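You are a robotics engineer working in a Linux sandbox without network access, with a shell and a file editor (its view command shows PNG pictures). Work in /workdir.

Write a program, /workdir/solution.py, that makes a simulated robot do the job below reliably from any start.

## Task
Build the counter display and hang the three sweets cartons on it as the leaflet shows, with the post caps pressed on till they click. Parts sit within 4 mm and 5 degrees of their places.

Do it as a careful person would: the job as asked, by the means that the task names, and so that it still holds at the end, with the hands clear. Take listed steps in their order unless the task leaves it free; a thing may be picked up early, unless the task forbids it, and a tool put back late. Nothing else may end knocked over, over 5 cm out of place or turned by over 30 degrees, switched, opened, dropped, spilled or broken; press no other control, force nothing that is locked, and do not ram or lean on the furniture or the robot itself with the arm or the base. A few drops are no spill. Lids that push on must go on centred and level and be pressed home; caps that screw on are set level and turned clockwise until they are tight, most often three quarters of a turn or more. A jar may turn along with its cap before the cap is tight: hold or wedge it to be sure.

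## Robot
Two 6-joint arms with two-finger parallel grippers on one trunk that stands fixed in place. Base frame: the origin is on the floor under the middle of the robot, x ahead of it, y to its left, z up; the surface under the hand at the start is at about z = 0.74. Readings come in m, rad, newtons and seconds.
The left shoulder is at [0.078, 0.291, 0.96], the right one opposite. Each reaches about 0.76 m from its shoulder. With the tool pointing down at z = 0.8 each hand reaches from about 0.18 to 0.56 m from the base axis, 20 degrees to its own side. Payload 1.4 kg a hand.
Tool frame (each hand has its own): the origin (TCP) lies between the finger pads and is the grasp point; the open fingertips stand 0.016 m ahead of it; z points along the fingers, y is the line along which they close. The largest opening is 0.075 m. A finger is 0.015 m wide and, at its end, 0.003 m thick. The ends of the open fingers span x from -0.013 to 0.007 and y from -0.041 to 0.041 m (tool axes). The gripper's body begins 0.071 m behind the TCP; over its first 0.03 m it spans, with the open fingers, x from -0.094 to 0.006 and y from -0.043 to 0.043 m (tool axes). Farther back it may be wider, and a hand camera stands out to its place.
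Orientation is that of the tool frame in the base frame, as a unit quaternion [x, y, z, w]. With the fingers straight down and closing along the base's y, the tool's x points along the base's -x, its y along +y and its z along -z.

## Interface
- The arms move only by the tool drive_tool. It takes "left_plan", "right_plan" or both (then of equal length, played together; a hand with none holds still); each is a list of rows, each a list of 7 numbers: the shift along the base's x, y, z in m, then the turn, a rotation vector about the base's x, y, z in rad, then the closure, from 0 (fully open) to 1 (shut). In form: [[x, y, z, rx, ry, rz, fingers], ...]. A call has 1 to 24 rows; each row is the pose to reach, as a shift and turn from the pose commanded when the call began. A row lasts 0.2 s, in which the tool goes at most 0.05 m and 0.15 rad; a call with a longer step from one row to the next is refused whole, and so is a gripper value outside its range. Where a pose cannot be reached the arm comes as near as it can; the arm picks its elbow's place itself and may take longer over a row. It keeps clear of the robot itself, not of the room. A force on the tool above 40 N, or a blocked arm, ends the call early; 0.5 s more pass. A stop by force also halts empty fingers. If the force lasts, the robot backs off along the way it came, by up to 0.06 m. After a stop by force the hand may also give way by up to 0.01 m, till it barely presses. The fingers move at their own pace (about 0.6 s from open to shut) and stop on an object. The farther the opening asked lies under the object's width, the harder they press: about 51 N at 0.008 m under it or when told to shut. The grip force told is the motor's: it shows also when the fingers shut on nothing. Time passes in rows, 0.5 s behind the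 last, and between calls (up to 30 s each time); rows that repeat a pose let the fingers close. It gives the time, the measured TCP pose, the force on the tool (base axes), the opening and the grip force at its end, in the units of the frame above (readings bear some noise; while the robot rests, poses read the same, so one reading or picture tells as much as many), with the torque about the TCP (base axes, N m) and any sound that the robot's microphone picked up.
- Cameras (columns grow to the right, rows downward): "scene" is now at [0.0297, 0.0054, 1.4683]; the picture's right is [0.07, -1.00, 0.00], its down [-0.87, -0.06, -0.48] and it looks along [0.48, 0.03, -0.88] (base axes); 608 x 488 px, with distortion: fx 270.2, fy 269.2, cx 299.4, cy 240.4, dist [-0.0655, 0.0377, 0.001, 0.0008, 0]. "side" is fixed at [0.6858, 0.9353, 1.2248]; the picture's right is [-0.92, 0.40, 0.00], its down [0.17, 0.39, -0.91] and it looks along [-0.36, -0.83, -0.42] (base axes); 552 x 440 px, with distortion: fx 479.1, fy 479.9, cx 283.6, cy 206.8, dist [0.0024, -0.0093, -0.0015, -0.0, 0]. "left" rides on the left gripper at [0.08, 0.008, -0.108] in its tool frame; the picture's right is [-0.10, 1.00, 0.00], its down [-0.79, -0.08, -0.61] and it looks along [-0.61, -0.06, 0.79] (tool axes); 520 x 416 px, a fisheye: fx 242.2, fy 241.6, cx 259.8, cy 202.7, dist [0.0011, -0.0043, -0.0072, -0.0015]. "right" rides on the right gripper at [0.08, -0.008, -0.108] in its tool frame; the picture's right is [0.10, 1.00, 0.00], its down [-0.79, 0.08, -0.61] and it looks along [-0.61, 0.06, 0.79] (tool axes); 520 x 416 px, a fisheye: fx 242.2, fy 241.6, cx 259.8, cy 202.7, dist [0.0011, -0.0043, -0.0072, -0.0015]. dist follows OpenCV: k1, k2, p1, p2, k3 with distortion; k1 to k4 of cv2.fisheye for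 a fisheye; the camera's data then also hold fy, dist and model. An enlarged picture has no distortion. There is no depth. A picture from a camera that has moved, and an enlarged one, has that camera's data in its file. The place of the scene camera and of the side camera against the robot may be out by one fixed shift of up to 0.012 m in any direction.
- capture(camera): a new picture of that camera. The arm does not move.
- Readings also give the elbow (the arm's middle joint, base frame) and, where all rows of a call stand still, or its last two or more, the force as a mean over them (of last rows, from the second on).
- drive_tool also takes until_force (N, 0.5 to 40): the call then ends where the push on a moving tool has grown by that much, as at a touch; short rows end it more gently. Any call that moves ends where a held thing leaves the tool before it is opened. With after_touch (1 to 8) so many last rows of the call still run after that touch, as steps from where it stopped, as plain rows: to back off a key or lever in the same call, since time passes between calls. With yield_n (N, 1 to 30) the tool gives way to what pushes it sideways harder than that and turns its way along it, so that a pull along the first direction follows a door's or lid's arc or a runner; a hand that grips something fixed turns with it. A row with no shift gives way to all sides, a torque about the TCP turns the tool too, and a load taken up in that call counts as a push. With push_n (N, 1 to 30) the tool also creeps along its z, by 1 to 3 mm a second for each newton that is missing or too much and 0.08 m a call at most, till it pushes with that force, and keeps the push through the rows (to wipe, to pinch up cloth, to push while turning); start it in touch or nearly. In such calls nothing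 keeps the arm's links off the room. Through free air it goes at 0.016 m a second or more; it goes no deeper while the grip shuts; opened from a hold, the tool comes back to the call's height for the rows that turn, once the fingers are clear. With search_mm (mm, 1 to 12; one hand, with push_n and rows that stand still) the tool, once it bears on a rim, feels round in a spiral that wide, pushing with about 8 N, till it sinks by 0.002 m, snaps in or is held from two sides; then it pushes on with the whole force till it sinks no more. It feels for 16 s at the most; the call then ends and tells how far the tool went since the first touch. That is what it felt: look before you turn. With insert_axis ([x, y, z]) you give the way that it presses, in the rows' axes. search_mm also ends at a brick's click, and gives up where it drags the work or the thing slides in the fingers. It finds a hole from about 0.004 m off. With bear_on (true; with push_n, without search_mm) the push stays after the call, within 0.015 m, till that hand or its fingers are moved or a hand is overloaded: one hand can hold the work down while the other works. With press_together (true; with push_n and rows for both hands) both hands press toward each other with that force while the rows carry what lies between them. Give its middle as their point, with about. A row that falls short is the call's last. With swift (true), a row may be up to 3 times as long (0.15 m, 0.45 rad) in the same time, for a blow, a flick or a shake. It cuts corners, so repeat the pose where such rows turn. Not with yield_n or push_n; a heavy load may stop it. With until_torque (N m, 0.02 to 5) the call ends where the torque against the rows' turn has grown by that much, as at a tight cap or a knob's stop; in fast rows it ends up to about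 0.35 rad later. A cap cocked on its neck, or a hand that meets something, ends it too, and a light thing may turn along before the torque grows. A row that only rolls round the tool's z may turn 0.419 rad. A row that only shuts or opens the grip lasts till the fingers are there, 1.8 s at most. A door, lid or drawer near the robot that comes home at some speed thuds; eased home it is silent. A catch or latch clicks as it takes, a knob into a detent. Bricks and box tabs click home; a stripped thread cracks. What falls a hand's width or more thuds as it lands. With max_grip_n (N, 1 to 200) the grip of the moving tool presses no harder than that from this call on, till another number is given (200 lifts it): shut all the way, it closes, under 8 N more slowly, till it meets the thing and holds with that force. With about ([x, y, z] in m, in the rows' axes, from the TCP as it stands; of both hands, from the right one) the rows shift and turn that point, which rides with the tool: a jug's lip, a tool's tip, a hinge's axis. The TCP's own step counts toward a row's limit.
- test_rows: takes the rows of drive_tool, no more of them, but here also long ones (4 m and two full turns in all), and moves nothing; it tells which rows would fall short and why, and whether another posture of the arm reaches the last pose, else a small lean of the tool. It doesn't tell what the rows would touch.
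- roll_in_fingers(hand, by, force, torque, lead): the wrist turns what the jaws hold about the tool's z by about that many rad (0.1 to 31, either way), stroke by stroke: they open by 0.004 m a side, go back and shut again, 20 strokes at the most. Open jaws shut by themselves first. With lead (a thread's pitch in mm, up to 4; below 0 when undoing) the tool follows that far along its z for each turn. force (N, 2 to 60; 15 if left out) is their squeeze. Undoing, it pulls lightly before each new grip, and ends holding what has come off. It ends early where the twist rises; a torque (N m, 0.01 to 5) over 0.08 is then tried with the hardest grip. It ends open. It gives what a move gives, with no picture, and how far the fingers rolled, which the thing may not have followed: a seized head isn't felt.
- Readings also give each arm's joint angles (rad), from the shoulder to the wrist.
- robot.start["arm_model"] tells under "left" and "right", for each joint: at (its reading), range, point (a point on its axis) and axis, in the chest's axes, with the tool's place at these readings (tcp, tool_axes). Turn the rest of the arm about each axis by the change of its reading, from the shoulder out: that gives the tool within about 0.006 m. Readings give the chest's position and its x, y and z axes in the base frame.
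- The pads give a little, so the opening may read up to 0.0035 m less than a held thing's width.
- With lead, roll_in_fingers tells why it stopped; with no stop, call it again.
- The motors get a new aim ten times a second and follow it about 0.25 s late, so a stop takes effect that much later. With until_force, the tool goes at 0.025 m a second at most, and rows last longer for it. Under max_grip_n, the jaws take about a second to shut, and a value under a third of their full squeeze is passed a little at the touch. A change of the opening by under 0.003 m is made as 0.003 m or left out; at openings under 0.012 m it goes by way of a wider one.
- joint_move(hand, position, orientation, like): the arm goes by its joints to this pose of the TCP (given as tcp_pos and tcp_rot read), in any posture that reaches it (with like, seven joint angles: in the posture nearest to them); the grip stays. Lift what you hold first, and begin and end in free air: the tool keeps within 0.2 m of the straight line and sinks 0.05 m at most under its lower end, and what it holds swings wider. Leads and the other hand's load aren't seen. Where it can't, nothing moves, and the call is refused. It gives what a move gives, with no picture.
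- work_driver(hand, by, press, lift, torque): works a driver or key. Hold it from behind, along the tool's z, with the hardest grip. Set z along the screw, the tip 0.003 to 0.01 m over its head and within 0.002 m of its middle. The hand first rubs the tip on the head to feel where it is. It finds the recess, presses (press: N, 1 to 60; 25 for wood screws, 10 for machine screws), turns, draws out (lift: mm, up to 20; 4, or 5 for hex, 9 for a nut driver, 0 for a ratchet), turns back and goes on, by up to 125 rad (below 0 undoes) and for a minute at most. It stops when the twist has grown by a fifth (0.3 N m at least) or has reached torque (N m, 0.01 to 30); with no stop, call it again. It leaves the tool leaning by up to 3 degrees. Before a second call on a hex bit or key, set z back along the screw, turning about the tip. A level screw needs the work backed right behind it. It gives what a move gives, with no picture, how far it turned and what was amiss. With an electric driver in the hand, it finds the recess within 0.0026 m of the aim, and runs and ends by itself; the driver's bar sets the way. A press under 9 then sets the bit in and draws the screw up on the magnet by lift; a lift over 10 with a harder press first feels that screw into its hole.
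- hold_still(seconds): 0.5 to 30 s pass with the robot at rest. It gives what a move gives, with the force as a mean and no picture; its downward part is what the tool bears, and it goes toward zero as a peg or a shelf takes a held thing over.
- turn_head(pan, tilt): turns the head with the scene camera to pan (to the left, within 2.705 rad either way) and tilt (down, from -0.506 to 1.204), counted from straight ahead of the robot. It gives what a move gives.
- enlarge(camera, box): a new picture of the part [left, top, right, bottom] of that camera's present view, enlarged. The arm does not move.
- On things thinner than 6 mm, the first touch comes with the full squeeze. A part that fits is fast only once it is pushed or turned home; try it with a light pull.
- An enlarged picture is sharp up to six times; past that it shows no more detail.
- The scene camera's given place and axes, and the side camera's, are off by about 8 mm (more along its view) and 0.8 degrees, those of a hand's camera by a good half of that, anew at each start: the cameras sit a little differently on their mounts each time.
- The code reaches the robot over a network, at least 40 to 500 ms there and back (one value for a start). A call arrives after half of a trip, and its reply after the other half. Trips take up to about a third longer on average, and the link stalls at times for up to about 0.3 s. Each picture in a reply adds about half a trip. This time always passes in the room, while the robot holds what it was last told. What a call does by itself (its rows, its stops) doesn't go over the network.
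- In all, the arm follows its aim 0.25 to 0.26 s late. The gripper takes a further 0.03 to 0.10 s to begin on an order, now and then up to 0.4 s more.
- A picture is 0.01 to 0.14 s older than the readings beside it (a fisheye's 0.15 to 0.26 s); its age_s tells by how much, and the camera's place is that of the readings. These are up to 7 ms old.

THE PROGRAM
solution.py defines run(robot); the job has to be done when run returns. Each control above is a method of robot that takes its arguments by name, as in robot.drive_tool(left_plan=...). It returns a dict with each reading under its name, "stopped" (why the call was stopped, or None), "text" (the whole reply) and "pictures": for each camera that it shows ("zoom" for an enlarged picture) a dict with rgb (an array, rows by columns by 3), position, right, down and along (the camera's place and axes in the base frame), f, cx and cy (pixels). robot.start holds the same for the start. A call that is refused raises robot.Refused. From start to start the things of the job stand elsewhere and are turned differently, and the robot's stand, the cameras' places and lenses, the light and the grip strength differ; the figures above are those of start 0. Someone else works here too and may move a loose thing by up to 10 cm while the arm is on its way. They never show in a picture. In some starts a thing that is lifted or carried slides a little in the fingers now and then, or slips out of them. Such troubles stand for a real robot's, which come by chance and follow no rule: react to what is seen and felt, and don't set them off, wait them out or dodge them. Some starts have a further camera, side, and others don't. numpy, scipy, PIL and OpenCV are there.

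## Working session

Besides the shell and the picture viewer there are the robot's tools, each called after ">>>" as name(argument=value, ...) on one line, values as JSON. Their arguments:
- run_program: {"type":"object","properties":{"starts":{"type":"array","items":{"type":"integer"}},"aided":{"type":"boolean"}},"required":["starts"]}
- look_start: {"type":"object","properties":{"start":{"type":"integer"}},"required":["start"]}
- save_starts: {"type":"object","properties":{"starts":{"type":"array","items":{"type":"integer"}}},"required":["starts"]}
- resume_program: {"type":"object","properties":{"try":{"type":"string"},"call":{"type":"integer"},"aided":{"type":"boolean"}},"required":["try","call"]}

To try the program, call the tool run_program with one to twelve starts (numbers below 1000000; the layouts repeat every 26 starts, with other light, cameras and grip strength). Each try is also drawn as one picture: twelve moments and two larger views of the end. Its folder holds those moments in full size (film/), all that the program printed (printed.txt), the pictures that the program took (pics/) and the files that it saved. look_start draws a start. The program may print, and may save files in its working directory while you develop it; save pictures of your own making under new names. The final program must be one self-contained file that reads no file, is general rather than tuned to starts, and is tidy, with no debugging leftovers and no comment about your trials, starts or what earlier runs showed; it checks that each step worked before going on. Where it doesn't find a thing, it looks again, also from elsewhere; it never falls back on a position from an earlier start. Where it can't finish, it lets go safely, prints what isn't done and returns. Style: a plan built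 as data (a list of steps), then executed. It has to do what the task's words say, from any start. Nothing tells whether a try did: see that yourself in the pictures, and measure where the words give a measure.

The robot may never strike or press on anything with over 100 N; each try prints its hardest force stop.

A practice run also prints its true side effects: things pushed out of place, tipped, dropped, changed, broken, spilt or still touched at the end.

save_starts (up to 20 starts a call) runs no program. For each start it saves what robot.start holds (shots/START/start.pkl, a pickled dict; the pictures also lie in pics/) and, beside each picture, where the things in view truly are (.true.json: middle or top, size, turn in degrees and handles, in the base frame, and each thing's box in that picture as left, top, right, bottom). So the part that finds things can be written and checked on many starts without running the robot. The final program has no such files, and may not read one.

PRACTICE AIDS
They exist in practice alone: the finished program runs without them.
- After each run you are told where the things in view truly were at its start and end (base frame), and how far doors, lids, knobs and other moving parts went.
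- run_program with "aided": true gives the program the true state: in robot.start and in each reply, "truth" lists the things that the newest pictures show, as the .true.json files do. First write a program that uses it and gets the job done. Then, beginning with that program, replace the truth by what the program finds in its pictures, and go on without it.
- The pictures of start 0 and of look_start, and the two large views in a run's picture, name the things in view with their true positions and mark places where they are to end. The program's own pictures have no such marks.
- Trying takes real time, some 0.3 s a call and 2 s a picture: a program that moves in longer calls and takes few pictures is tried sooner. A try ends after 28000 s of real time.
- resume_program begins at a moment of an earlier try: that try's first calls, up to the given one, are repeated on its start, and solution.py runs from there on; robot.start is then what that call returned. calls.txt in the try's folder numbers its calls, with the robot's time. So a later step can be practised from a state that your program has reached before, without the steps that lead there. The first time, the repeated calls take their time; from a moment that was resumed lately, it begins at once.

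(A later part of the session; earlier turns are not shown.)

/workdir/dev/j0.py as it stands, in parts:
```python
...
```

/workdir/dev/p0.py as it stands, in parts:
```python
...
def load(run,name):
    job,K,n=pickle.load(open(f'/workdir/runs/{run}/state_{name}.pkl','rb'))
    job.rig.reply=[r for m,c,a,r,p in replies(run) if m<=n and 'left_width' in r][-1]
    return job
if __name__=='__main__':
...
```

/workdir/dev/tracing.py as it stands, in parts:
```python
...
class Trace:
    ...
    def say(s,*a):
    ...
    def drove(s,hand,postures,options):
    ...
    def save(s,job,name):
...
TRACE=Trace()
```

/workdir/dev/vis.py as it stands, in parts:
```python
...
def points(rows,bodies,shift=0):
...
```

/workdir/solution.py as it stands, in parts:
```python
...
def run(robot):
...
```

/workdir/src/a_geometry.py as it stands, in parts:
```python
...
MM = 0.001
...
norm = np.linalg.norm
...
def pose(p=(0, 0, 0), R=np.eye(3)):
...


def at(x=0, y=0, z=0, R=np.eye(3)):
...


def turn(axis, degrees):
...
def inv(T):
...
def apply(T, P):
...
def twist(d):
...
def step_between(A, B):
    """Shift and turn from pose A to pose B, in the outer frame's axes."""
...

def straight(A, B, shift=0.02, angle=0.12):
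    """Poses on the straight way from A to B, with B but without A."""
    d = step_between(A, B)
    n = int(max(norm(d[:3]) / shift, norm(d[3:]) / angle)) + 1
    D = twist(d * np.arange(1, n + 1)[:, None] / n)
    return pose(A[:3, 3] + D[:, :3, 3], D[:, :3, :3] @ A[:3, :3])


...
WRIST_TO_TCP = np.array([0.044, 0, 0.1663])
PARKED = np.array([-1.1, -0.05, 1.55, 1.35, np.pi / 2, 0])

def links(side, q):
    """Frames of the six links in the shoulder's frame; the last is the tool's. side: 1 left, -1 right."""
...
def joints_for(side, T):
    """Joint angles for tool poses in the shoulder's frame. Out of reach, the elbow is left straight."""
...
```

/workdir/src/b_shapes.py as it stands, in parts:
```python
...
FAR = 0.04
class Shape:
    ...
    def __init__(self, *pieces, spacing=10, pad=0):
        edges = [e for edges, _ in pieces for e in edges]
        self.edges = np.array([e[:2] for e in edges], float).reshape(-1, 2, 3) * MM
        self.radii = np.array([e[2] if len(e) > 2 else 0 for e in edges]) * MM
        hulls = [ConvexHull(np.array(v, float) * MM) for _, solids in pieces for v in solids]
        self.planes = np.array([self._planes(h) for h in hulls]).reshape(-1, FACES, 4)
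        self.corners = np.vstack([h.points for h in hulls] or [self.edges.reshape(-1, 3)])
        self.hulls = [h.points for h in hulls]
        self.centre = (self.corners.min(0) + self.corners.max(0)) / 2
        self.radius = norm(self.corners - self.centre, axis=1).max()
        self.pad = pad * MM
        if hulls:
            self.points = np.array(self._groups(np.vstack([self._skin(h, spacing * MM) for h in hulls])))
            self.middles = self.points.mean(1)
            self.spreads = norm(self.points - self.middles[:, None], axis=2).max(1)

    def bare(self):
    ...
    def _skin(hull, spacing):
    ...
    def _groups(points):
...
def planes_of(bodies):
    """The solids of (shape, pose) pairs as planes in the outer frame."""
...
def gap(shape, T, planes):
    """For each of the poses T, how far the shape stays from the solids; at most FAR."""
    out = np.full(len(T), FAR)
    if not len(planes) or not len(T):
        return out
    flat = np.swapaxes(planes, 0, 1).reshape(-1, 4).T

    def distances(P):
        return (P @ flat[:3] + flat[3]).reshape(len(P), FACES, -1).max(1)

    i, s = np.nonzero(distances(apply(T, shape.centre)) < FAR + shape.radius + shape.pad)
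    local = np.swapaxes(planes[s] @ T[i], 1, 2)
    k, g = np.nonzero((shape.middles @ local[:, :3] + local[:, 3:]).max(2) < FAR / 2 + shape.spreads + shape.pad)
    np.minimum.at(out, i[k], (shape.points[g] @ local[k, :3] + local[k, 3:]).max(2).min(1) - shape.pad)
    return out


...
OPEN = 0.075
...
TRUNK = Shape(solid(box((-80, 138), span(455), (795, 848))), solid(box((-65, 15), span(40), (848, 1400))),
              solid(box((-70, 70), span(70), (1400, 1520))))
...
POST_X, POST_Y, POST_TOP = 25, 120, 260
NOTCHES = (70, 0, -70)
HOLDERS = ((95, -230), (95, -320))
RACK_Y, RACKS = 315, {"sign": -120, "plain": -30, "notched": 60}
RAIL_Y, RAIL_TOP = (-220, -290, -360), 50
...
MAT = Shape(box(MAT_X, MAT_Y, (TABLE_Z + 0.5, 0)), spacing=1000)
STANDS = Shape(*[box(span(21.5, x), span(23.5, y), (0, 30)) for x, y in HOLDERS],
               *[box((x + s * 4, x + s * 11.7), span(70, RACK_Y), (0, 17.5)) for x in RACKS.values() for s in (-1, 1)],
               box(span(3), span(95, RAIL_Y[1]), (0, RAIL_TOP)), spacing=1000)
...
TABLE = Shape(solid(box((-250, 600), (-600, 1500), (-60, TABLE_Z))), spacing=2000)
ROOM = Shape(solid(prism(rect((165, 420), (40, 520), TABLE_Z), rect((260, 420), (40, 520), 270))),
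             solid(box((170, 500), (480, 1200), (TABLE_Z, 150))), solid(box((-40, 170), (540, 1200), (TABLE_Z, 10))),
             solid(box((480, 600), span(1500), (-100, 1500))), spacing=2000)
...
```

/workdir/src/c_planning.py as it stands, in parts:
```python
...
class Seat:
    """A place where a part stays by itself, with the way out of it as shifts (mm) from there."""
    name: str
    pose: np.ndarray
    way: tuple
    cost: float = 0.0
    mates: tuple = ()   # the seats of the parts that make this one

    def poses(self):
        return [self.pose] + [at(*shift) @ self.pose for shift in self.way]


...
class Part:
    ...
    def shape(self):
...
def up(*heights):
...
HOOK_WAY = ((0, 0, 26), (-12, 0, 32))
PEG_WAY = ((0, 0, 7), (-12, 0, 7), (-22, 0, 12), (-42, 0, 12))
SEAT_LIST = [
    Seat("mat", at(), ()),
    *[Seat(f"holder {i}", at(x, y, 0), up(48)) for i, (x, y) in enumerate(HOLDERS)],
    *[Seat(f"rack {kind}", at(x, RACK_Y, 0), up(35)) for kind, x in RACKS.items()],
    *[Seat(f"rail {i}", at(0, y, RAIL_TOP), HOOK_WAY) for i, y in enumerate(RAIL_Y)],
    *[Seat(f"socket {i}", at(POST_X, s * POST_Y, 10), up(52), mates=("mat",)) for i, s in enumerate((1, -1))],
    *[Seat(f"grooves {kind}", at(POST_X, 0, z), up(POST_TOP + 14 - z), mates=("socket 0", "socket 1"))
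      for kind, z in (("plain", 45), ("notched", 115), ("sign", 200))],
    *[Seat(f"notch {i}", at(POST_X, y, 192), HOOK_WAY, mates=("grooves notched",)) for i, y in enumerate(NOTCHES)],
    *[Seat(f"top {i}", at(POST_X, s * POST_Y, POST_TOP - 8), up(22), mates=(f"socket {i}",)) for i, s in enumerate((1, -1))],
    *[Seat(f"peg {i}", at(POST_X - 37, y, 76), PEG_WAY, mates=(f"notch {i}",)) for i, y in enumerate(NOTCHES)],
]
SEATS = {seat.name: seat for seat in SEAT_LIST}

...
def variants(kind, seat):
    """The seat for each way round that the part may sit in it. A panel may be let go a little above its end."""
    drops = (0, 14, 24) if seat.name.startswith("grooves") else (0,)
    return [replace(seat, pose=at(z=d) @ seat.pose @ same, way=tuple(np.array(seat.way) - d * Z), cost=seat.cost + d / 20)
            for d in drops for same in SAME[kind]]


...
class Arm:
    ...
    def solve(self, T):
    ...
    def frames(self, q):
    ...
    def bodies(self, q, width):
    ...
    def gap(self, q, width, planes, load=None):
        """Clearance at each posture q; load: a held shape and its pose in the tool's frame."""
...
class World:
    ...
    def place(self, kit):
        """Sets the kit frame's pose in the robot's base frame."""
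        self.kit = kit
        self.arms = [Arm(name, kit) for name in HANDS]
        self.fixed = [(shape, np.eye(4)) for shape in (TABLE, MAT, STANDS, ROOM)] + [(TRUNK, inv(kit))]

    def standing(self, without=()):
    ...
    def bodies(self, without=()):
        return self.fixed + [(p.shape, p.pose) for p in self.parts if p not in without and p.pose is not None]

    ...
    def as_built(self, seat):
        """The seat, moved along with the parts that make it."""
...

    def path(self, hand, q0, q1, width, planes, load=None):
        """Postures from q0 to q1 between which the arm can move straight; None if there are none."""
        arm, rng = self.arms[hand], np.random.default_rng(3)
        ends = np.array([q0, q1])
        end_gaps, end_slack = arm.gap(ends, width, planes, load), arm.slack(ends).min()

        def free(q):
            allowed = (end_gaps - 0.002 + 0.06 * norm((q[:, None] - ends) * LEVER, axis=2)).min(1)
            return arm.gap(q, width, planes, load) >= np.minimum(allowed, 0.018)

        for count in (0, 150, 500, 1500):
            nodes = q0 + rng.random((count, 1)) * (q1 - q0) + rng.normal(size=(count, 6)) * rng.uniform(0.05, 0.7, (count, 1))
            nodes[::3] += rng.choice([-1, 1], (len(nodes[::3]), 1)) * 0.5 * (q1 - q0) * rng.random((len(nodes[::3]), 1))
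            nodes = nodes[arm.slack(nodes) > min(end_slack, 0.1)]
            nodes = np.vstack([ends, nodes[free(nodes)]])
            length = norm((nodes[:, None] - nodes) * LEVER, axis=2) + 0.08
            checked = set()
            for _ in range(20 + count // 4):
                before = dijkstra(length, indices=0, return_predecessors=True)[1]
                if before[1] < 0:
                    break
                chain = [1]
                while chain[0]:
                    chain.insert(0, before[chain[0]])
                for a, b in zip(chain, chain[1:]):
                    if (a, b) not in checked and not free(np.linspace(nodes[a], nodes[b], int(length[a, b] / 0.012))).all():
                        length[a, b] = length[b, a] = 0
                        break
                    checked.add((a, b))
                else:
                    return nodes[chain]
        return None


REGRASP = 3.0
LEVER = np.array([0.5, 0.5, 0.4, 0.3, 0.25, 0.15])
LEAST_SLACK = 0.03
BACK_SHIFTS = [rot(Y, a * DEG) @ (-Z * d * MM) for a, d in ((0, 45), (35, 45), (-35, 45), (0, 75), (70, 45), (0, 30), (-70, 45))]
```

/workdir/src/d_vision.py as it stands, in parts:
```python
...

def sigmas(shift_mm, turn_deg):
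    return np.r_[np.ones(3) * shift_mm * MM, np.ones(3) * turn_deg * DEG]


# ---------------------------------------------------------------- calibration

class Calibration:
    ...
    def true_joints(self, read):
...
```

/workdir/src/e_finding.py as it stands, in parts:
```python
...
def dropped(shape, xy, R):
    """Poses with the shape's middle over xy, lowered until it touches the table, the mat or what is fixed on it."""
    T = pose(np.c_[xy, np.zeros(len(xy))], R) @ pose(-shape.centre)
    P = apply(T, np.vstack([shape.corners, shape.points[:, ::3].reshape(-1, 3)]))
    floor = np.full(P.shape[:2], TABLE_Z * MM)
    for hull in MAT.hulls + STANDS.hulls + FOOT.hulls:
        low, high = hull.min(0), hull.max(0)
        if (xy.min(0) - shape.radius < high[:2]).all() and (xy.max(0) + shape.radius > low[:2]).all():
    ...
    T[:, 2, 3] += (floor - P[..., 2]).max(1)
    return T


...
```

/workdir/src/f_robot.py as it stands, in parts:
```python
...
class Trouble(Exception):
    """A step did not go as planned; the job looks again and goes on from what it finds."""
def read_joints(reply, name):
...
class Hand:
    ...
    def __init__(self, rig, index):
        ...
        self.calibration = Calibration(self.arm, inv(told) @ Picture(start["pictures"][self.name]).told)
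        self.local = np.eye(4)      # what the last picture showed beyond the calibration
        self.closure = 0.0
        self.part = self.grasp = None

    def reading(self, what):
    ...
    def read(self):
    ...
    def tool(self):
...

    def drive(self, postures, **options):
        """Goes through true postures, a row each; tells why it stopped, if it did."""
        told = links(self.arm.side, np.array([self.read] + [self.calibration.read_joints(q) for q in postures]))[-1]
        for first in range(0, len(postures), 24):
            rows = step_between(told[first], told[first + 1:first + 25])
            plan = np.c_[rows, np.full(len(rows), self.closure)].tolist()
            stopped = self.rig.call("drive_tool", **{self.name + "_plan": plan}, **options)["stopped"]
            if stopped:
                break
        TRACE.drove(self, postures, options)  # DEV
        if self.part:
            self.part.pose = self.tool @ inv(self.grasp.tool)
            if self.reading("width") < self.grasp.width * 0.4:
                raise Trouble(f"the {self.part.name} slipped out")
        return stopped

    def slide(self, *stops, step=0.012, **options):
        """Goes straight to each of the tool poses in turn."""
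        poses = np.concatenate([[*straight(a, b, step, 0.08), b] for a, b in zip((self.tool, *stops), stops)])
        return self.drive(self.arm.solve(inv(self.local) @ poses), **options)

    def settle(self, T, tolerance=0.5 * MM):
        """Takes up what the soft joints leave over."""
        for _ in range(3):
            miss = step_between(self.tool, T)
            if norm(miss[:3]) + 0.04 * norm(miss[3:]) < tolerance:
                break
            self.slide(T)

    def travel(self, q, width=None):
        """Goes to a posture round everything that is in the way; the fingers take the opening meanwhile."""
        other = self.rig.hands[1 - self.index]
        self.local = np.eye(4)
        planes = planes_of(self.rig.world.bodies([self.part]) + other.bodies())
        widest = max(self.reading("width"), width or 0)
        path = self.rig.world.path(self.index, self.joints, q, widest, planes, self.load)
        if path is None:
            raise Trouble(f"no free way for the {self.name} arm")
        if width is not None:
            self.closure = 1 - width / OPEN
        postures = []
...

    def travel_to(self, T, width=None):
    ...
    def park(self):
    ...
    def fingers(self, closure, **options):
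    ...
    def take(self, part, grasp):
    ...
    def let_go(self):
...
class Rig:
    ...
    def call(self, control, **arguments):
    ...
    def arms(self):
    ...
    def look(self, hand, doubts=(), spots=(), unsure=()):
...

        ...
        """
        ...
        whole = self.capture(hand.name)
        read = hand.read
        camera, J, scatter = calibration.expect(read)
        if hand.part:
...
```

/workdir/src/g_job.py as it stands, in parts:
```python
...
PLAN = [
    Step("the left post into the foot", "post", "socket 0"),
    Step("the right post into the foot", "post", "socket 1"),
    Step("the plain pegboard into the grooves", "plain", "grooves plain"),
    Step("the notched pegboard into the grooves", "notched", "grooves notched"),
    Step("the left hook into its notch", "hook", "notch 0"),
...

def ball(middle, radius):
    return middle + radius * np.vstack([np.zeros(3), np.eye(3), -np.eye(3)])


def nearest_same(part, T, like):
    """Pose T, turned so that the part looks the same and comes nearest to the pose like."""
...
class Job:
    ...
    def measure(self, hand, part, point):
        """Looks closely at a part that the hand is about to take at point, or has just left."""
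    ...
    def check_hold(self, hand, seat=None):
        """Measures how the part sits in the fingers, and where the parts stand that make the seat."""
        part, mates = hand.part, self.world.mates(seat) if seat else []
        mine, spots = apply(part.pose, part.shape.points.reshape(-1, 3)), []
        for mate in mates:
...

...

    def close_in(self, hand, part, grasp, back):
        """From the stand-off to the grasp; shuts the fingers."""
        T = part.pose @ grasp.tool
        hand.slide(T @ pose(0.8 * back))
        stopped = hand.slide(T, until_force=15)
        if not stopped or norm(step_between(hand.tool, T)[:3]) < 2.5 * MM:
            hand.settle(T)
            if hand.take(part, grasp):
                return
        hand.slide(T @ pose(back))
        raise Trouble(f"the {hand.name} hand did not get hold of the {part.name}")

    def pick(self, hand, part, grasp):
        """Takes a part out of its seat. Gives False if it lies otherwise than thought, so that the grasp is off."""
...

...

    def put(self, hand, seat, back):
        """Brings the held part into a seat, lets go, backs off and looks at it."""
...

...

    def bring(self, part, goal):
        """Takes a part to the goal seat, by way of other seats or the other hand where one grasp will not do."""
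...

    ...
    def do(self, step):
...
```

```bash
cd /workdir; python3 - <<'E'
import re
p='src/c_planning.py';s=open(p).read()
a=s.index("    def path(self");b=s.index("REGRASP = 3.0")
s=s[:a]+'''    def path(self, hand, q0, q1, width, planes, load=None):
        """Postures from q0 to q1 between which the arm can move straight; None if there are none."""
        arm, rng = self.arms[hand], np.random.default_rng(3)
        ends = np.array([q0, q1])
        end_gaps, slack = arm.gap(ends, width, planes, load), min(arm.slack(ends).min() - 0.01, 0.1)

        def free(q):
            allowed = (end_gaps - 0.002 + 0.06 * norm((q[:, None] - ends) * LEVER, axis=2)).min(1)
            return arm.gap(q, width, planes, load) >= np.minimum(allowed, 0.018)

        def straight_from(a, others):
            steps = norm((others - a) * LEVER, axis=1) / 0.012
            for share in np.arange(1, (n := int(steps.max(initial=0)) + 2))[::-1] / (n - 1):
                others = others[free(a + share * (others - a))]
            return others

        def ways_out(q, count):
            near = arm.solve(arm.frames(q)[-1] @ twist(rng.normal(size=(count, 6)) * sigmas(60, 8) * rng.random((count, 1)) * 1.5))
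            return straight_from(q, near[(arm.slack(near) > slack) & (np.abs(near - q).max(1) < 0.8)])

        if free(np.linspace(q0, q1, int(norm((q1 - q0) * LEVER) / 0.012) + 2)).all():
            return ends
        for count in (150, 500, 1500):
            first, last = ways_out(q0, count // 2), ways_out(q1, count // 2)
            nodes = q0 + rng.uniform(-0.2, 1.2, (count, 1)) * (q1 - q0) + rng.normal(size=(count, 6)) * rng.uniform(0.05, 0.7, (count, 1))
            nodes = nodes[arm.slack(nodes) > slack]
            nodes = np.vstack([ends, first, last, nodes[free(nodes)]])
            tight = 0.3 * (1 - arm.gap(nodes, width, planes, load) / FAR) * (np.arange(len(nodes)) > 1)
            length = norm((nodes[:, None] - nodes) * LEVER, axis=2)
            length += 0.05 + tight + tight[:, None]
            for end, (low, high) in enumerate(((2, 2 + len(first)), (2 + len(first), 2 + len(first) + len(last)))):
                length[end, :low] = length[:low, end] = length[end, high:] = length[high:, end] = 0
            checked = set()
            for _ in range(count // 2):
                before = dijkstra(length, indices=0, return_predecessors=True)[1]
                if before[1] < 0:
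                    break
                chain = [1]
                while chain[0]:
                    chain.insert(0, before[chain[0]])
                for a, b in zip(chain[1:], chain[2:-1]):
                    between = np.linspace(nodes[a], nodes[b], int(length[a, b] / 0.012))
                    if (a, b) not in checked and not (clear := free(between)).all():
                        length[a, b] = length[b, a] = 0
                        culprit = a if np.flatnonzero(~clear).mean() < len(clear) / 2 else b
                        length[culprit] *= 1.1
                        length[:, culprit] *= 1.1
                        break
                    checked.add((a, b))
                else:
                    return nodes[chain]
        return None


'''+s[b:]
open(p,'w').write(s)
p='src/d_vision.py';s=open(p).read()
a=s.index("def sigmas");b=s.index("# ---------------------------------------------------------------- calibration")
sig=s[a:b];s=s[:a]+s[b:];open(p,'w').write(s)
p='src/a_geometry.py';s=open(p).read()
s=s.replace("def straight(",sig+"def straight(");open(p,'w').write(s)
E
cd dev; cat > p1.py <<'E'
from p0 import *
job=load('010_start27','fail');w=job.world;h=job.hands[1];o=job.hands[0]
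planes=planes_of(w.bodies()+o.bodies());q0=h.joints
t=time.time();p=w.path(1,q0,PARKED,OPEN,planes);print(time.time()-t,p)
for a,b in zip(p,p[1:]): print(h.arm.gap(np.linspace(a,b,12),OPEN,planes))
E
python3 p1.py
```

```text
2.829446315765381 [[ 0.8964  0.9596  2.132  -1.264   2.4338  1.7921]
 [ 1.0069  0.6223  2.0834 -0.7637  2.6468  1.8947]
 [ 0.8644  0.6196  1.6153 -0.961   2.6498  1.5784]
 [-1.0915 -0.0446  1.5513  1.3413  1.5783  0.0097]
 [-1.1    -0.05    1.55    1.35    1.5708  0.    ]]
[0.0119 0.0141 0.017  0.0197 0.0183 0.024  0.0303 0.0318 0.032  0.04   0.04   0.04  ]
[0.04   0.04   0.04   0.04   0.04   0.04   0.04   0.04   0.04   0.0388 0.0321 0.04  ]
[0.04 0.04 0.04 0.04 0.04 0.04 0.04 0.04 0.04 0.04 0.04 0.04]
[0.04 0.04 0.04 0.04 0.04 0.04 0.04 0.04 0.04 0.04 0.04 0.04]
```

```bash
cd /workdir/dev; cat > p2.py <<'E'
from p0 import *
import cProfile,pstats
job=load('010_start27','fail');w=job.world;h=job.hands[1];o=job.hands[0]
planes=planes_of(w.bodies()+o.bodies());q0=h.joints;print(planes.shape)
cProfile.run('w.path(1,q0,PARKED,OPEN,planes)','/tmp/pr');pstats.Stats('/tmp/pr').sort_stats('cumtime').print_stats(12)
E
python3 p2.py | cut -c1-140 | tail -22; nproc; python3 -c "
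import numpy;numpy.show_config()" | grep -i -m3 'name\|thread'; env | grep -i thread
```

```text
Fri Dec 25 07:15:40 2026    /tmp/pr

         219052 function calls (218828 primitive calls) in 2.830 seconds

   Ordered by: cumulative time
   List reduced from 199 to 12 due to restriction <12>

   ncalls  tottime  percall  cumtime  percall filename:lineno(function)
        1    0.000    0.000    2.830    2.830 {built-in method builtins.exec}
        1    0.000    0.000    2.830    2.830 <string>:1(<module>)
        1    0.031    0.031    2.830    2.830 /workdir/src/c_planning.py:416(path)
      273    0.011    0.000    2.656    0.010 /workdir/src/c_planning.py:179(gap)
      270    0.006    0.000    2.650    0.010 /workdir/src/c_planning.py:422(free)
     2184    0.835    0.000    2.554    0.001 /workdir/src/b_shapes.py:104(gap)
    10754    1.418    0.000    1.418    0.000 {method 'reduce' of 'numpy.ufunc' objects}
     6560    0.004    0.000    1.363    0.000 {method 'max' of 'numpy.ndarray' objects}
        4    0.000    0.000    0.401    0.100 /workdir/src/c_planning.py:432(ways_out)
        4    0.001    0.000    0.398    0.099 /workdir/src/c_planning.py:426(straight_from)
     2184    0.177    0.000    0.291    0.000 /workdir/src/b_shapes.py:111(distances)


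2
      "name": "gcc",
      "name": "cython",
      "name": "gcc",
numpy/__config__.py:155: UserWarning: Install `pyyaml` for better output
  warnings.warn("Install `pyyaml` for better output", stacklevel=1)
```

```bash
cd /workdir; python3 - <<'E'
p='src/b_shapes.py';s=open(p).read()
a=s.index("    flat = np.swapaxes(planes");b=s.index("    return out\n\n\n# ---------------------------------------------------------------- the robot's shape")
s=s[:a]+'''    planes, T = planes.astype(np.float32), T.astype(np.float32)
    centres = T @ np.append(shape.centre, 1).astype(np.float32)
    s, i = np.nonzero((np.swapaxes(planes, 0, 1) @ centres.T).max(0) < FAR + shape.radius + shape.pad)
    local = planes[s] @ T[i]
    g, k = np.nonzero((shape.middles @ local.transpose(1, 2, 0)).max(0) < FAR / 2 + shape.spreads[:, None] + shape.pad)
    distances = np.ascontiguousarray(np.swapaxes(local[k] @ shape.groups[g], 0, 1))
    np.minimum.at(out, i[k], distances.max(0).min(1) - shape.pad)
'''+s[b:]
s=s.replace('''            self.points = np.array(self._groups(np.vstack([self._skin(h, spacing * MM) for h in hulls])))
            self.middles = self.points.mean(1)
            self.spreads = norm(self.points - self.middles[:, None], axis=2).max(1)
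''','''            groups = np.array(self._groups(np.vstack([self._skin(h, spacing * MM) for h in hulls])))
            self.points = groups.reshape(-1, 3)
            self.groups = np.ascontiguousarray(np.insert(groups, 3, 1, axis=2).transpose(0, 2, 1), np.float32)
            self.middles = self.groups.mean(2)
            self.spreads = norm(self.groups - self.middles[..., None], axis=1).max(1)
''')
open(p,'w').write(s)
p='src/c_planning.py';s=open(p).read()
s=s.replace("*= 1.1\n","*= 1.3\n")
open(p,'w').write(s)
E
sed -i 's/shape.points.reshape(-1, 3)/shape.points/g; s/shape.points\[:, ::3\].reshape(-1, 3)/shape.points[::3]/' src/*.py; grep -n 'points' src/*.py | grep -v '^src/b_' | cut -c1-150; cd dev; cat >> p0.py <<'E'
E
python3 - <<'E'
import re
s=open('p0.py').read()
s=s.replace("    return job","    job.world.place0=None\n    f=job.world.fixed;job.world.fixed=[(a,b[1]) for a,b in zip((TABLE,MAT,STANDS,ROOM,TRUNK),f)]\n    return job",1)
open('p0.py','w').write(s)
E
python3 p2.py | cut -c1-140 | sed -n 4,16p; python3 p1.py | head -8
```

```text
src/d_vision.py:18:        """Pixels of points in the camera's frame."""
src/d_vision.py:45:    """Which points have a solid between them and the eye."""
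src/e_finding.py:101:    middle = shape.points.mean(0)
src/e_finding.py:113:    P = apply(T, np.vstack([shape.corners, shape.points[::3]]))
src/f_robot.py:166:    def enlarge(self, camera, whole, points):
src/f_robot.py:167:        """An enlarged picture round points, which are given in the camera's frame."""
src/f_robot.py:168:        uv = whole.project(points).clip(0, whole.size)
src/f_robot.py:196:        spots are groups of points to enlarge, with the hand's camera and with the head's. Parts in unsure are left out.
src/f_robot.py:215:            for points in spots:
src/f_robot.py:216:                seen = apply(inv(eye), points)
src/f_robot.py:218:                if (shown & ~hidden(points, eye[:3, 3], planes_of(self.arms()))).mean() > 0.15:
src/g_job.py:127:        mine, spots = apply(part.pose, part.shape.points), []
src/g_job.py:129:            theirs = apply(mate.pose, mate.shape.points)
         205312 function calls (205107 primitive calls) in 2.107 seconds

   Ordered by: cumulative time
   List reduced from 200 to 12 due to restriction <12>

   ncalls  tottime  percall  cumtime  percall filename:lineno(function)
        1    0.000    0.000    2.107    2.107 {built-in method builtins.exec}
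        1    0.000    0.000    2.107    2.107 <string>:1(<module>)
        1    0.020    0.020    2.107    2.107 /workdir/src/c_planning.py:416(path)
      251    0.006    0.000    1.994    0.008 /workdir/src/c_planning.py:422(free)
      254    0.016    0.000    1.987    0.008 /workdir/src/c_planning.py:179(gap)
     2032    0.783    0.000    1.869    0.001 /workdir/src/b_shapes.py:106(gap)
     9899    0.441    0.000    0.441    0.000 {method 'reduce' of 'numpy.ufunc' objects}
2.02150297164917 [[ 0.8964  0.9596  2.132  -1.264   2.4338  1.7921]
 [ 1.0069  0.6223  2.0834 -0.7637  2.6468  1.8947]
 [ 0.8644  0.6196  1.6153 -0.961   2.6498  1.5784]
 [-1.0915 -0.0446  1.5513  1.3413  1.5783  0.0097]
 [-1.1    -0.05    1.55    1.35    1.5708  0.    ]]
[0.0119 0.0141 0.017  0.0197 0.0183 0.024  0.0303 0.0318 0.032  0.04   0.04   0.04  ]
[0.04   0.04   0.04   0.04   0.04   0.04   0.04   0.04   0.04   0.0388 0.0321 0.04  ]
[0.04 0.04 0.04 0.04 0.04 0.04 0.04 0.04 0.04 0.04 0.04 0.04]
```

```bash
cd /workdir; python3 - <<'E'
p='src/c_planning.py';s=open(p).read()
s=s.replace('''        self.fixed = [(shape, np.eye(4)) for shape in (TABLE, MAT, STANDS, ROOM)] + [(TRUNK, inv(kit))]
''','''
    def furniture(self):
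        return [(shape, np.eye(4)) for shape in (TABLE, MAT, STANDS, ROOM)] + [(TRUNK, inv(self.kit))]
''').replace("self.fixed +","self.furniture() +")
open(p,'w').write(s)
E
sed -i 's/world.fixed/world.furniture()/' src/f_robot.py; cd dev; sed -i '/place0/d;/f=job.world.fixed/d' p0.py; cat > p3.py <<'E'
from p0 import *
import c_planning as C
job=load('010_start27','fail');w=job.world;h=job.hands[1];o=job.hands[0]
planes=planes_of(w.bodies()+o.bodies());q0=h.joints
dj=C.dijkstra;log=[]
def spy(L,**k):
    r=dj(L,**k);c=[1]
    while c[0]>0: c.insert(0,r[1][c[0]])
    log.append((len(L),(L[0]>0).sum(),[int(x) for x in c]));return r
C.dijkstra=spy
w.path(1,q0,PARKED,OPEN,planes)
for l in log[::8]: print(l)
E
python3 p3.py
```

```text
(103, np.int64(6), [0, 5, 44, 1])
(103, np.int64(6), [0, 3, 58, 44, 1])
(103, np.int64(6), [0, 7, 62, 44, 1])
(103, np.int64(6), [0, 5, 102, 44, 1])
(103, np.int64(6), [0, 3, 60, 44, 1])
(103, np.int64(6), [0, 7, 101, 44, 1])
(103, np.int64(6), [0, 5, 54, 38, 1])
(103, np.int64(6), [0, 3, 59, 44, 1])
(103, np.int64(6), [0, 7, 93, 44, 1])
(103, np.int64(6), [0, 5, 96, 44, 1])
(348, np.int64(17), [0, 6, 133, 1])
(348, np.int64(17), [0, 16, 133, 1])
(348, np.int64(17), [0, 5, 327, 133, 1])
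```

```bash
cd /workdir; python3 - <<'E'
p='src/c_planning.py';s=open(p).read()
old=s[s.index("            near = arm.solve(arm.frames(q)"):s.index("            return straight_from(q")]
s=s.replace(old,'''            T, moves = arm.frames(q)[-1], rng.normal(size=(count, 6)) * sigmas(50, 8) * rng.random((count, 1))
            moves[:, :3] += (rng.uniform(-0.08, 0.16, (count, 2))).clip(0) @ [-Z, T[2, :3]]
            near = arm.solve(T @ twist(moves))
''')
open(p,'w').write(s)
E
cd dev; python3 p3.py; python3 p1.py
```

```text
(73, np.int64(10), [0, 2, 16, 1])
(73, np.int64(10), [0, 4, 16, 1])
(73, np.int64(10), [0, 3, 21, 16, 1])
0.09694647789001465 [[ 0.8964  0.9596  2.132  -1.264   2.4338  1.7921]
 [ 0.9833  0.7609  1.9704 -0.9295  2.5574  1.769 ]
 [ 0.9807  0.6107  1.546  -1.1452  2.8593  1.0894]
 [-1.0859 -0.0685  1.6193  1.3415  1.6674  0.0174]
 [-1.1    -0.05    1.55    1.35    1.5708  0.    ]]
[0.0119 0.0128 0.0167 0.0204 0.0163 0.0178 0.0219 0.0218 0.022  0.0223 0.0229 0.04  ]
[0.04 0.04 0.04 0.04 0.04 0.04 0.04 0.04 0.04 0.04 0.04 0.04]
[0.04 0.04 0.04 0.04 0.04 0.04 0.04 0.04 0.04 0.04 0.04 0.04]
[0.04 0.04 0.04 0.04 0.04 0.04 0.04 0.04 0.04 0.04 0.04 0.04]
```

```bash
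cd /workdir; python3 - <<'E'
p='src/c_planning.py';s=open(p).read()
s=s.replace('''                else:
                    return nodes[chain]
        return None
''','''                else:
                    for k in (1, -2):
                        if len(chain) > 2 and arm.gap(np.linspace(nodes[chain[k - 1]], nodes[chain[k + 1]], 80), width, planes, load).min() > 0.03:
                            del chain[k]
                    return nodes[chain]
        return None
''')
s=s.replace('''    mates: tuple = ()   # the seats of the parts that make this one
''','''    mates: tuple = ()   # the seats of the parts that make this one
    mouth: float = 0    # how far (mm) above the seat the part first meets a rim that it has to pass
''')
a=s.index("SEAT_LIST = [");b=s.index("SEATS = {")
s=s[:a]+'''SEAT_LIST = [
    Seat("mat", at(), ()),
    *[Seat(f"holder {i}", at(x, y, 0), up(50), mouth=30) for i, (x, y) in enumerate(HOLDERS)],
    *[Seat(f"rack {kind}", at(x, RACK_Y, 0), up(37), mouth=17) for kind, x in RACKS.items()],
    *[Seat(f"rail {i}", at(0, y, RAIL_TOP), HOOK_WAY, mouth=17) for i, y in enumerate(RAIL_Y)],
    *[Seat(f"socket {i}", at(POST_X, s * POST_Y, 10), up(50), mates=("mat",), mouth=35) for i, s in enumerate((1, -1))],
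    *[Seat(f"grooves {kind}", at(POST_X, 0, z), up(POST_TOP + 12 - z), mates=("socket 0", "socket 1"), mouth=POST_TOP - z)
      for kind, z in (("plain", 45), ("notched", 115), ("sign", 200))],
    *[Seat(f"notch {i}", at(POST_X, y, 192), HOOK_WAY, mates=("grooves notched",), mouth=17) for i, y in enumerate(NOTCHES)],
    *[Seat(f"top {i}", at(POST_X, s * POST_Y, POST_TOP - 8), up(20), mates=(f"socket {i}",), mouth=8) for i, s in enumerate((1, -1))],
    *[Seat(f"peg {i}", at(POST_X - 37, y, 76), PEG_WAY, mates=(f"notch {i}",)) for i, y in enumerate(NOTCHES)],
]
'''+s[b:]
s=s.replace('''way=tuple(np.array(seat.way) - d * Z), cost=seat.cost + d / 20)''','''way=tuple(np.array(seat.way) - d * Z), cost=seat.cost + d / 20, mouth=seat.mouth - d)''')
open(p,'w').write(s)

p='src/a_geometry.py';s=open(p).read()
s=s.replace('''PARKED =''','''STIFFNESS = np.array([350, 350, 300, 12.5, 13.5, 13.5])     # N m per rad
PARKED =''')
open(p,'w').write(s)

p='src/f_robot.py';s=open(p).read()
a=s.index("    def drive(self");b=s.index("    def travel(self")
s=s[:a]+'''    def drive(self, postures, **options):
        """Goes through true postures, a row each; tells why it stopped, if it did."""
        reads = np.array([self.aim] + [self.calibration.read_joints(q) for q in postures])
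        told = links(self.arm.side, reads)[-1]
        for first in range(0, len(postures), 24):
            rows = step_between(told[first], told[first + 1:first + 25])
            plan = np.c_[rows, np.full(len(rows), self.closure)].tolist()
            stopped = self.rig.call("drive_tool", **{self.name + "_plan": plan}, **options)["stopped"]
            self.aim = self.read if stopped else reads[first + len(rows)]
            if stopped:
                break
        TRACE.drove(self, postures, options)  # DEV
        if self.part:
            self.part.pose = self.tool @ inv(self.grasp.tool)
            if self.reading("width") < self.grasp.width * 0.4:
                raise Trouble(f"the {self.part.name} slipped out")
        return stopped

    def slide(self, *stops, step=0.012, **options):
        """Goes straight to each of the tool poses in turn."""
        stops = (self.local @ self.calibration.tool(self.aim), *stops)
        poses = np.concatenate([[*straight(a, b, step, 0.08), b] for a, b in zip(stops, stops[1:])])
        return self.drive(self.arm.solve(inv(self.local) @ poses), **options)

    def off(self, T, points=np.zeros((1, 3))):
        """How far points that ride with the tool are, at the most, from where tool pose T would put them."""
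        return norm(apply(self.tool, points) - apply(T, points), axis=1).max()

    def settle(self, T, tolerance, points=np.zeros((1, 3))):
        """Takes up what the soft joints leave over, in free air."""
        for _ in range(3):
            if self.off(T, points) < tolerance:
                break
            self.aim = self.read
            self.slide(T)

    def press(self, T, force):
        """Stays at tool pose T and bears down with a force, by leading each soft joint as far as it will give."""
        q = self.arm.solve(inv(self.local) @ T)
        heights = self.arm.frames(q + 1e-5 * np.eye(7, 6, -1))[-1][:, 2, 3]
        lead = -force * (heights[1:] - heights[0]) / 1e-5 / STIFFNESS
        return self.drive(np.linspace(self.calibration.true_joints(self.aim), q + lead, 4)[1:])

'''+s[b:]
s=s.replace('''        self.closure = 0.0
''','''        self.aim = self.read        # the readings that the arm would come to if nothing held it back
        self.closure = 0.0
''')
s=s.replace('''        self.local = np.eye(4)
        planes''','''        self.local, self.aim = np.eye(4), self.read
        planes''')
s=s.replace('''        read = hand.read
''','''        read = joints_for(hand.arm.side, inv(hand.arm.shoulder) @ whole.told @ inv(calibration.told_mount))
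''')
open(p,'w').write(s)

p='src/g_job.py';s=open(p).read()
a=s.index("    def close_in");b=s.index("    def pick(")
s=s[:a]+'''    def close_in(self, hand, part, grasp, back):
        """From the stand-off to the grasp; shuts the fingers."""
        T = part.pose @ grasp.tool
        hand.aim = hand.read
        stopped = hand.slide(T @ pose(0.8 * back), T, until_force=12)
        if not stopped and hand.off(T) < 5 * MM:
            hand.settle(T, 1.3 * MM)
            if hand.take(part, grasp):
                return
        hand.slide(T @ pose(back))
        raise Trouble(f"the {hand.name} hand did not get hold of the {part.name}")

'''+s[b:]
a=s.index("    def put(");b=s.index("    def bring(")
s=s[:a]+'''    def line_up(self, hand, seat, nudge):
        """Brings the held part to the start of its way into a seat. Gives the tool's poses along that way."""
        for _ in range(3):
            if not self.check_hold(hand, seat):
                raise Trouble(f"the {hand.part.name} is not to be seen in the {hand.name} hand")
            way = [at(*nudge) @ T @ hand.grasp.tool for T in self.world.as_built(seat).poses()[::-1]]
            corners = apply(inv(hand.grasp.tool), hand.part.shape.corners)
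            near = hand.off(way[0], corners) < 7 * MM
            hand.settle(way[0], (1.2 if seat.mouth else 3) * MM, corners[corners @ way[0][2, :3] < (corners @ way[0][2, :3]).min() + 0.02])
            if near:
                break
        return way

    def enter(self, hand, seat, way):
        """Lowers the part into the seat, feeling lightly at the rim first. Tells whether it went in."""
        def above(T):
            return (hand.tool - T)[2, 3] / MM

        if seat.name.startswith("top"):
            return self.press_on(hand, way[-1])
        if seat.mouth:
            hand.slide(*way[1:-1], at(z=seat.mouth - 12) @ way[-1], step=0.008)
            TRACE.say("probe", round(seat.mouth - above(way[-1]), 1))  # DEV
            if above(way[-1]) > seat.mouth - 5:
                return False
            way = way[-2:]
        stopped = hand.slide(*way[1:], until_force=10)
        for force in (2, 5):
            if not stopped and above(way[-1]) > 2:
                hand.press(way[-1], force)
        TRACE.say("entered", round(above(way[-1]), 1))  # DEV
        return above(way[-1]) < 3

    def press_on(self, hand, T):
        hand.slide(T, step=0.006)
        for force in (0, 3, 8, 13, 18, 23, 28):
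            hand.press(T, force)
            TRACE.say("cap", force, (1000 * step_between(T, hand.tool)).round(1), hand.reading("force"), self.rig.reply["text"].split("head pan")[1])  # DEV
            if "click" in self.rig.reply["text"]:
                break
        hand.press(T, 0)
        return True

    def put(self, hand, seat, back):
        """Brings the held part into a seat, lets go, backs off and looks at it."""
        part = hand.part
        self.hands[1 - hand.index].park()
        hand.travel_to(self.world.as_built(seat).poses()[-1] @ hand.grasp.tool)
        for nudge in NUDGES:
            way = self.line_up(hand, seat, nudge)
            if self.enter(hand, seat, way):
                break
            hand.slide(*way[-2::-1])
        else:
            raise Trouble(f"the {part.name} does not go into place")
        hand.let_go()
        part.seat = SEATS.get(seat.name, seat)
        part.pose = nearest_same(part, self.world.as_built(part.seat).pose, part.seat.pose)
        point = hand.tool[:3, 3]
        hand.slide(hand.tool @ pose(back), step=0.008)
        self.measure(hand, part, point)

'''+s[b:]
s=s.replace('''

def ball(''','''
# Shifts (mm) with which one try after another aims at a seat.
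NUDGES = [(0, 0), (0, 0), (0, 0.8), (0, -0.8), (0.8, 0), (-0.8, 0), (0, 0), (1, 1), (-1, -1), (1, -1), (-1, 1)]


def ball(''',1)
open(p,'w').write(s)
E
cat > dev/main_resume.py <<'E'
import sys,json; sys.path[:0]=['/workdir/src','/workdir/dev']
from g_job import *
def run(robot):
    path,first,last=open('/workdir/dev/resume.txt').read().split();first,last=int(first),int(last)
    job=TRACE.load(robot,'/workdir/runs/'+path)
    for h in job.hands:
        if not hasattr(h,'aim'): h.aim=h.read
    try:
        for k,step in list(enumerate(PLAN))[first:last]:
            TRACE.save(job,str(k))
            job.do(step)
        TRACE.save(job,str(last))
    except Trouble as t:
        TRACE.say('TROUBLE',t);print(t);TRACE.save(job,'fail')
E
cp dev/main_resume.py solution.py; echo "010_start27/state_3.pkl 3 13" > dev/resume.txt; tail -3 runs/010_start27/calls.txt
```

```text
152 203.8 s capture
153 203.9 s enlarge
154 204.1 s enlarge
```

>>> resume_program(try="010_start27", call=154, aided=true)

```text
start 27: the program ran to its end; ended at 611 s after 298 calls; force stops 0; side effects: none; picture: runs/013_start27/film.png
truly, at the start (base frame, m): grooved post middle [0.56, -0.15, 0.874], turned -90.0 degrees; grooved post middle [0.56, -0.24, 0.874], turned -90.0 degrees; plain pegboard middle [0.435, 0.395, 0.784], turned -90.0 degrees; notched pegboard middle [0.525, 0.395, 0.791], turned -90.0 degrees; header sign middle [0.345, 0.395, 0.774], turned -90.0 degrees; display hook middle [0.438, -0.14, 0.781], turned -90.0 degrees; red sweets carton middle [0.295, 0.19, 0.797], turned 35.0 degrees; display hook middle [0.438, -0.21, 0.781], turned -90.0 degrees; yellow sweets carton middle [0.351, -0.086, 0.797], turned 59.0 degrees; display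 hook middle [0.438, -0.28, 0.781], turned -90.0 degrees; pink sweets carton middle [0.42, -0.447, 0.757], turned 17.0 degrees; post cap middle [0.299, 0.426, 0.757], turned -103.0 degrees; post cap middle [0.288, -0.047, 0.757], turned -103.0 degrees; stand board middle [0.435, 0.08, 0.769], turned -90.0 degrees; stand foot middle [0.465, 0.08, 0.771], turned -90.0 degrees
truly, at the end (base frame, m): grooved post middle [0.489, 0.201, 0.884], turned -90.0 degrees; grooved post middle [0.489, -0.04, 0.884], turned -90.0 degrees; plain pegboard middle [0.49, 0.08, 0.829], turned -90.0 degrees; notched pegboard middle [0.489, 0.082, 0.906], turned -90.0 degrees; header sign middle [0.489, 0.082, 0.974], turned -90.0 degrees; display hook middle [0.461, 0.152, 0.922], turned -90.0 degrees; red sweets carton middle [0.451, 0.152, 0.872], turned -89.0 degrees; display hook middle [0.461, 0.082, 0.922], turned -90.0 degrees; yellow sweets carton middle [0.449, 0.082, 0.872], turned 90.0 degrees; display hook middle [0.461, 0.012, 0.922], turned -90.0 degrees; pink sweets carton middle [0.453, 0.012, 0.872], turned 90.0 degrees; post cap middle [0.489, 0.201, 1.009], turned -89.0 degrees; post cap middle [0.489, -0.04, 1.009], turned 89.0 degrees; stand board middle [0.435, 0.08, 0.769], turned -90.0 degrees; stand foot middle [0.465, 0.08, 0.771], turned -90.0 degrees
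```

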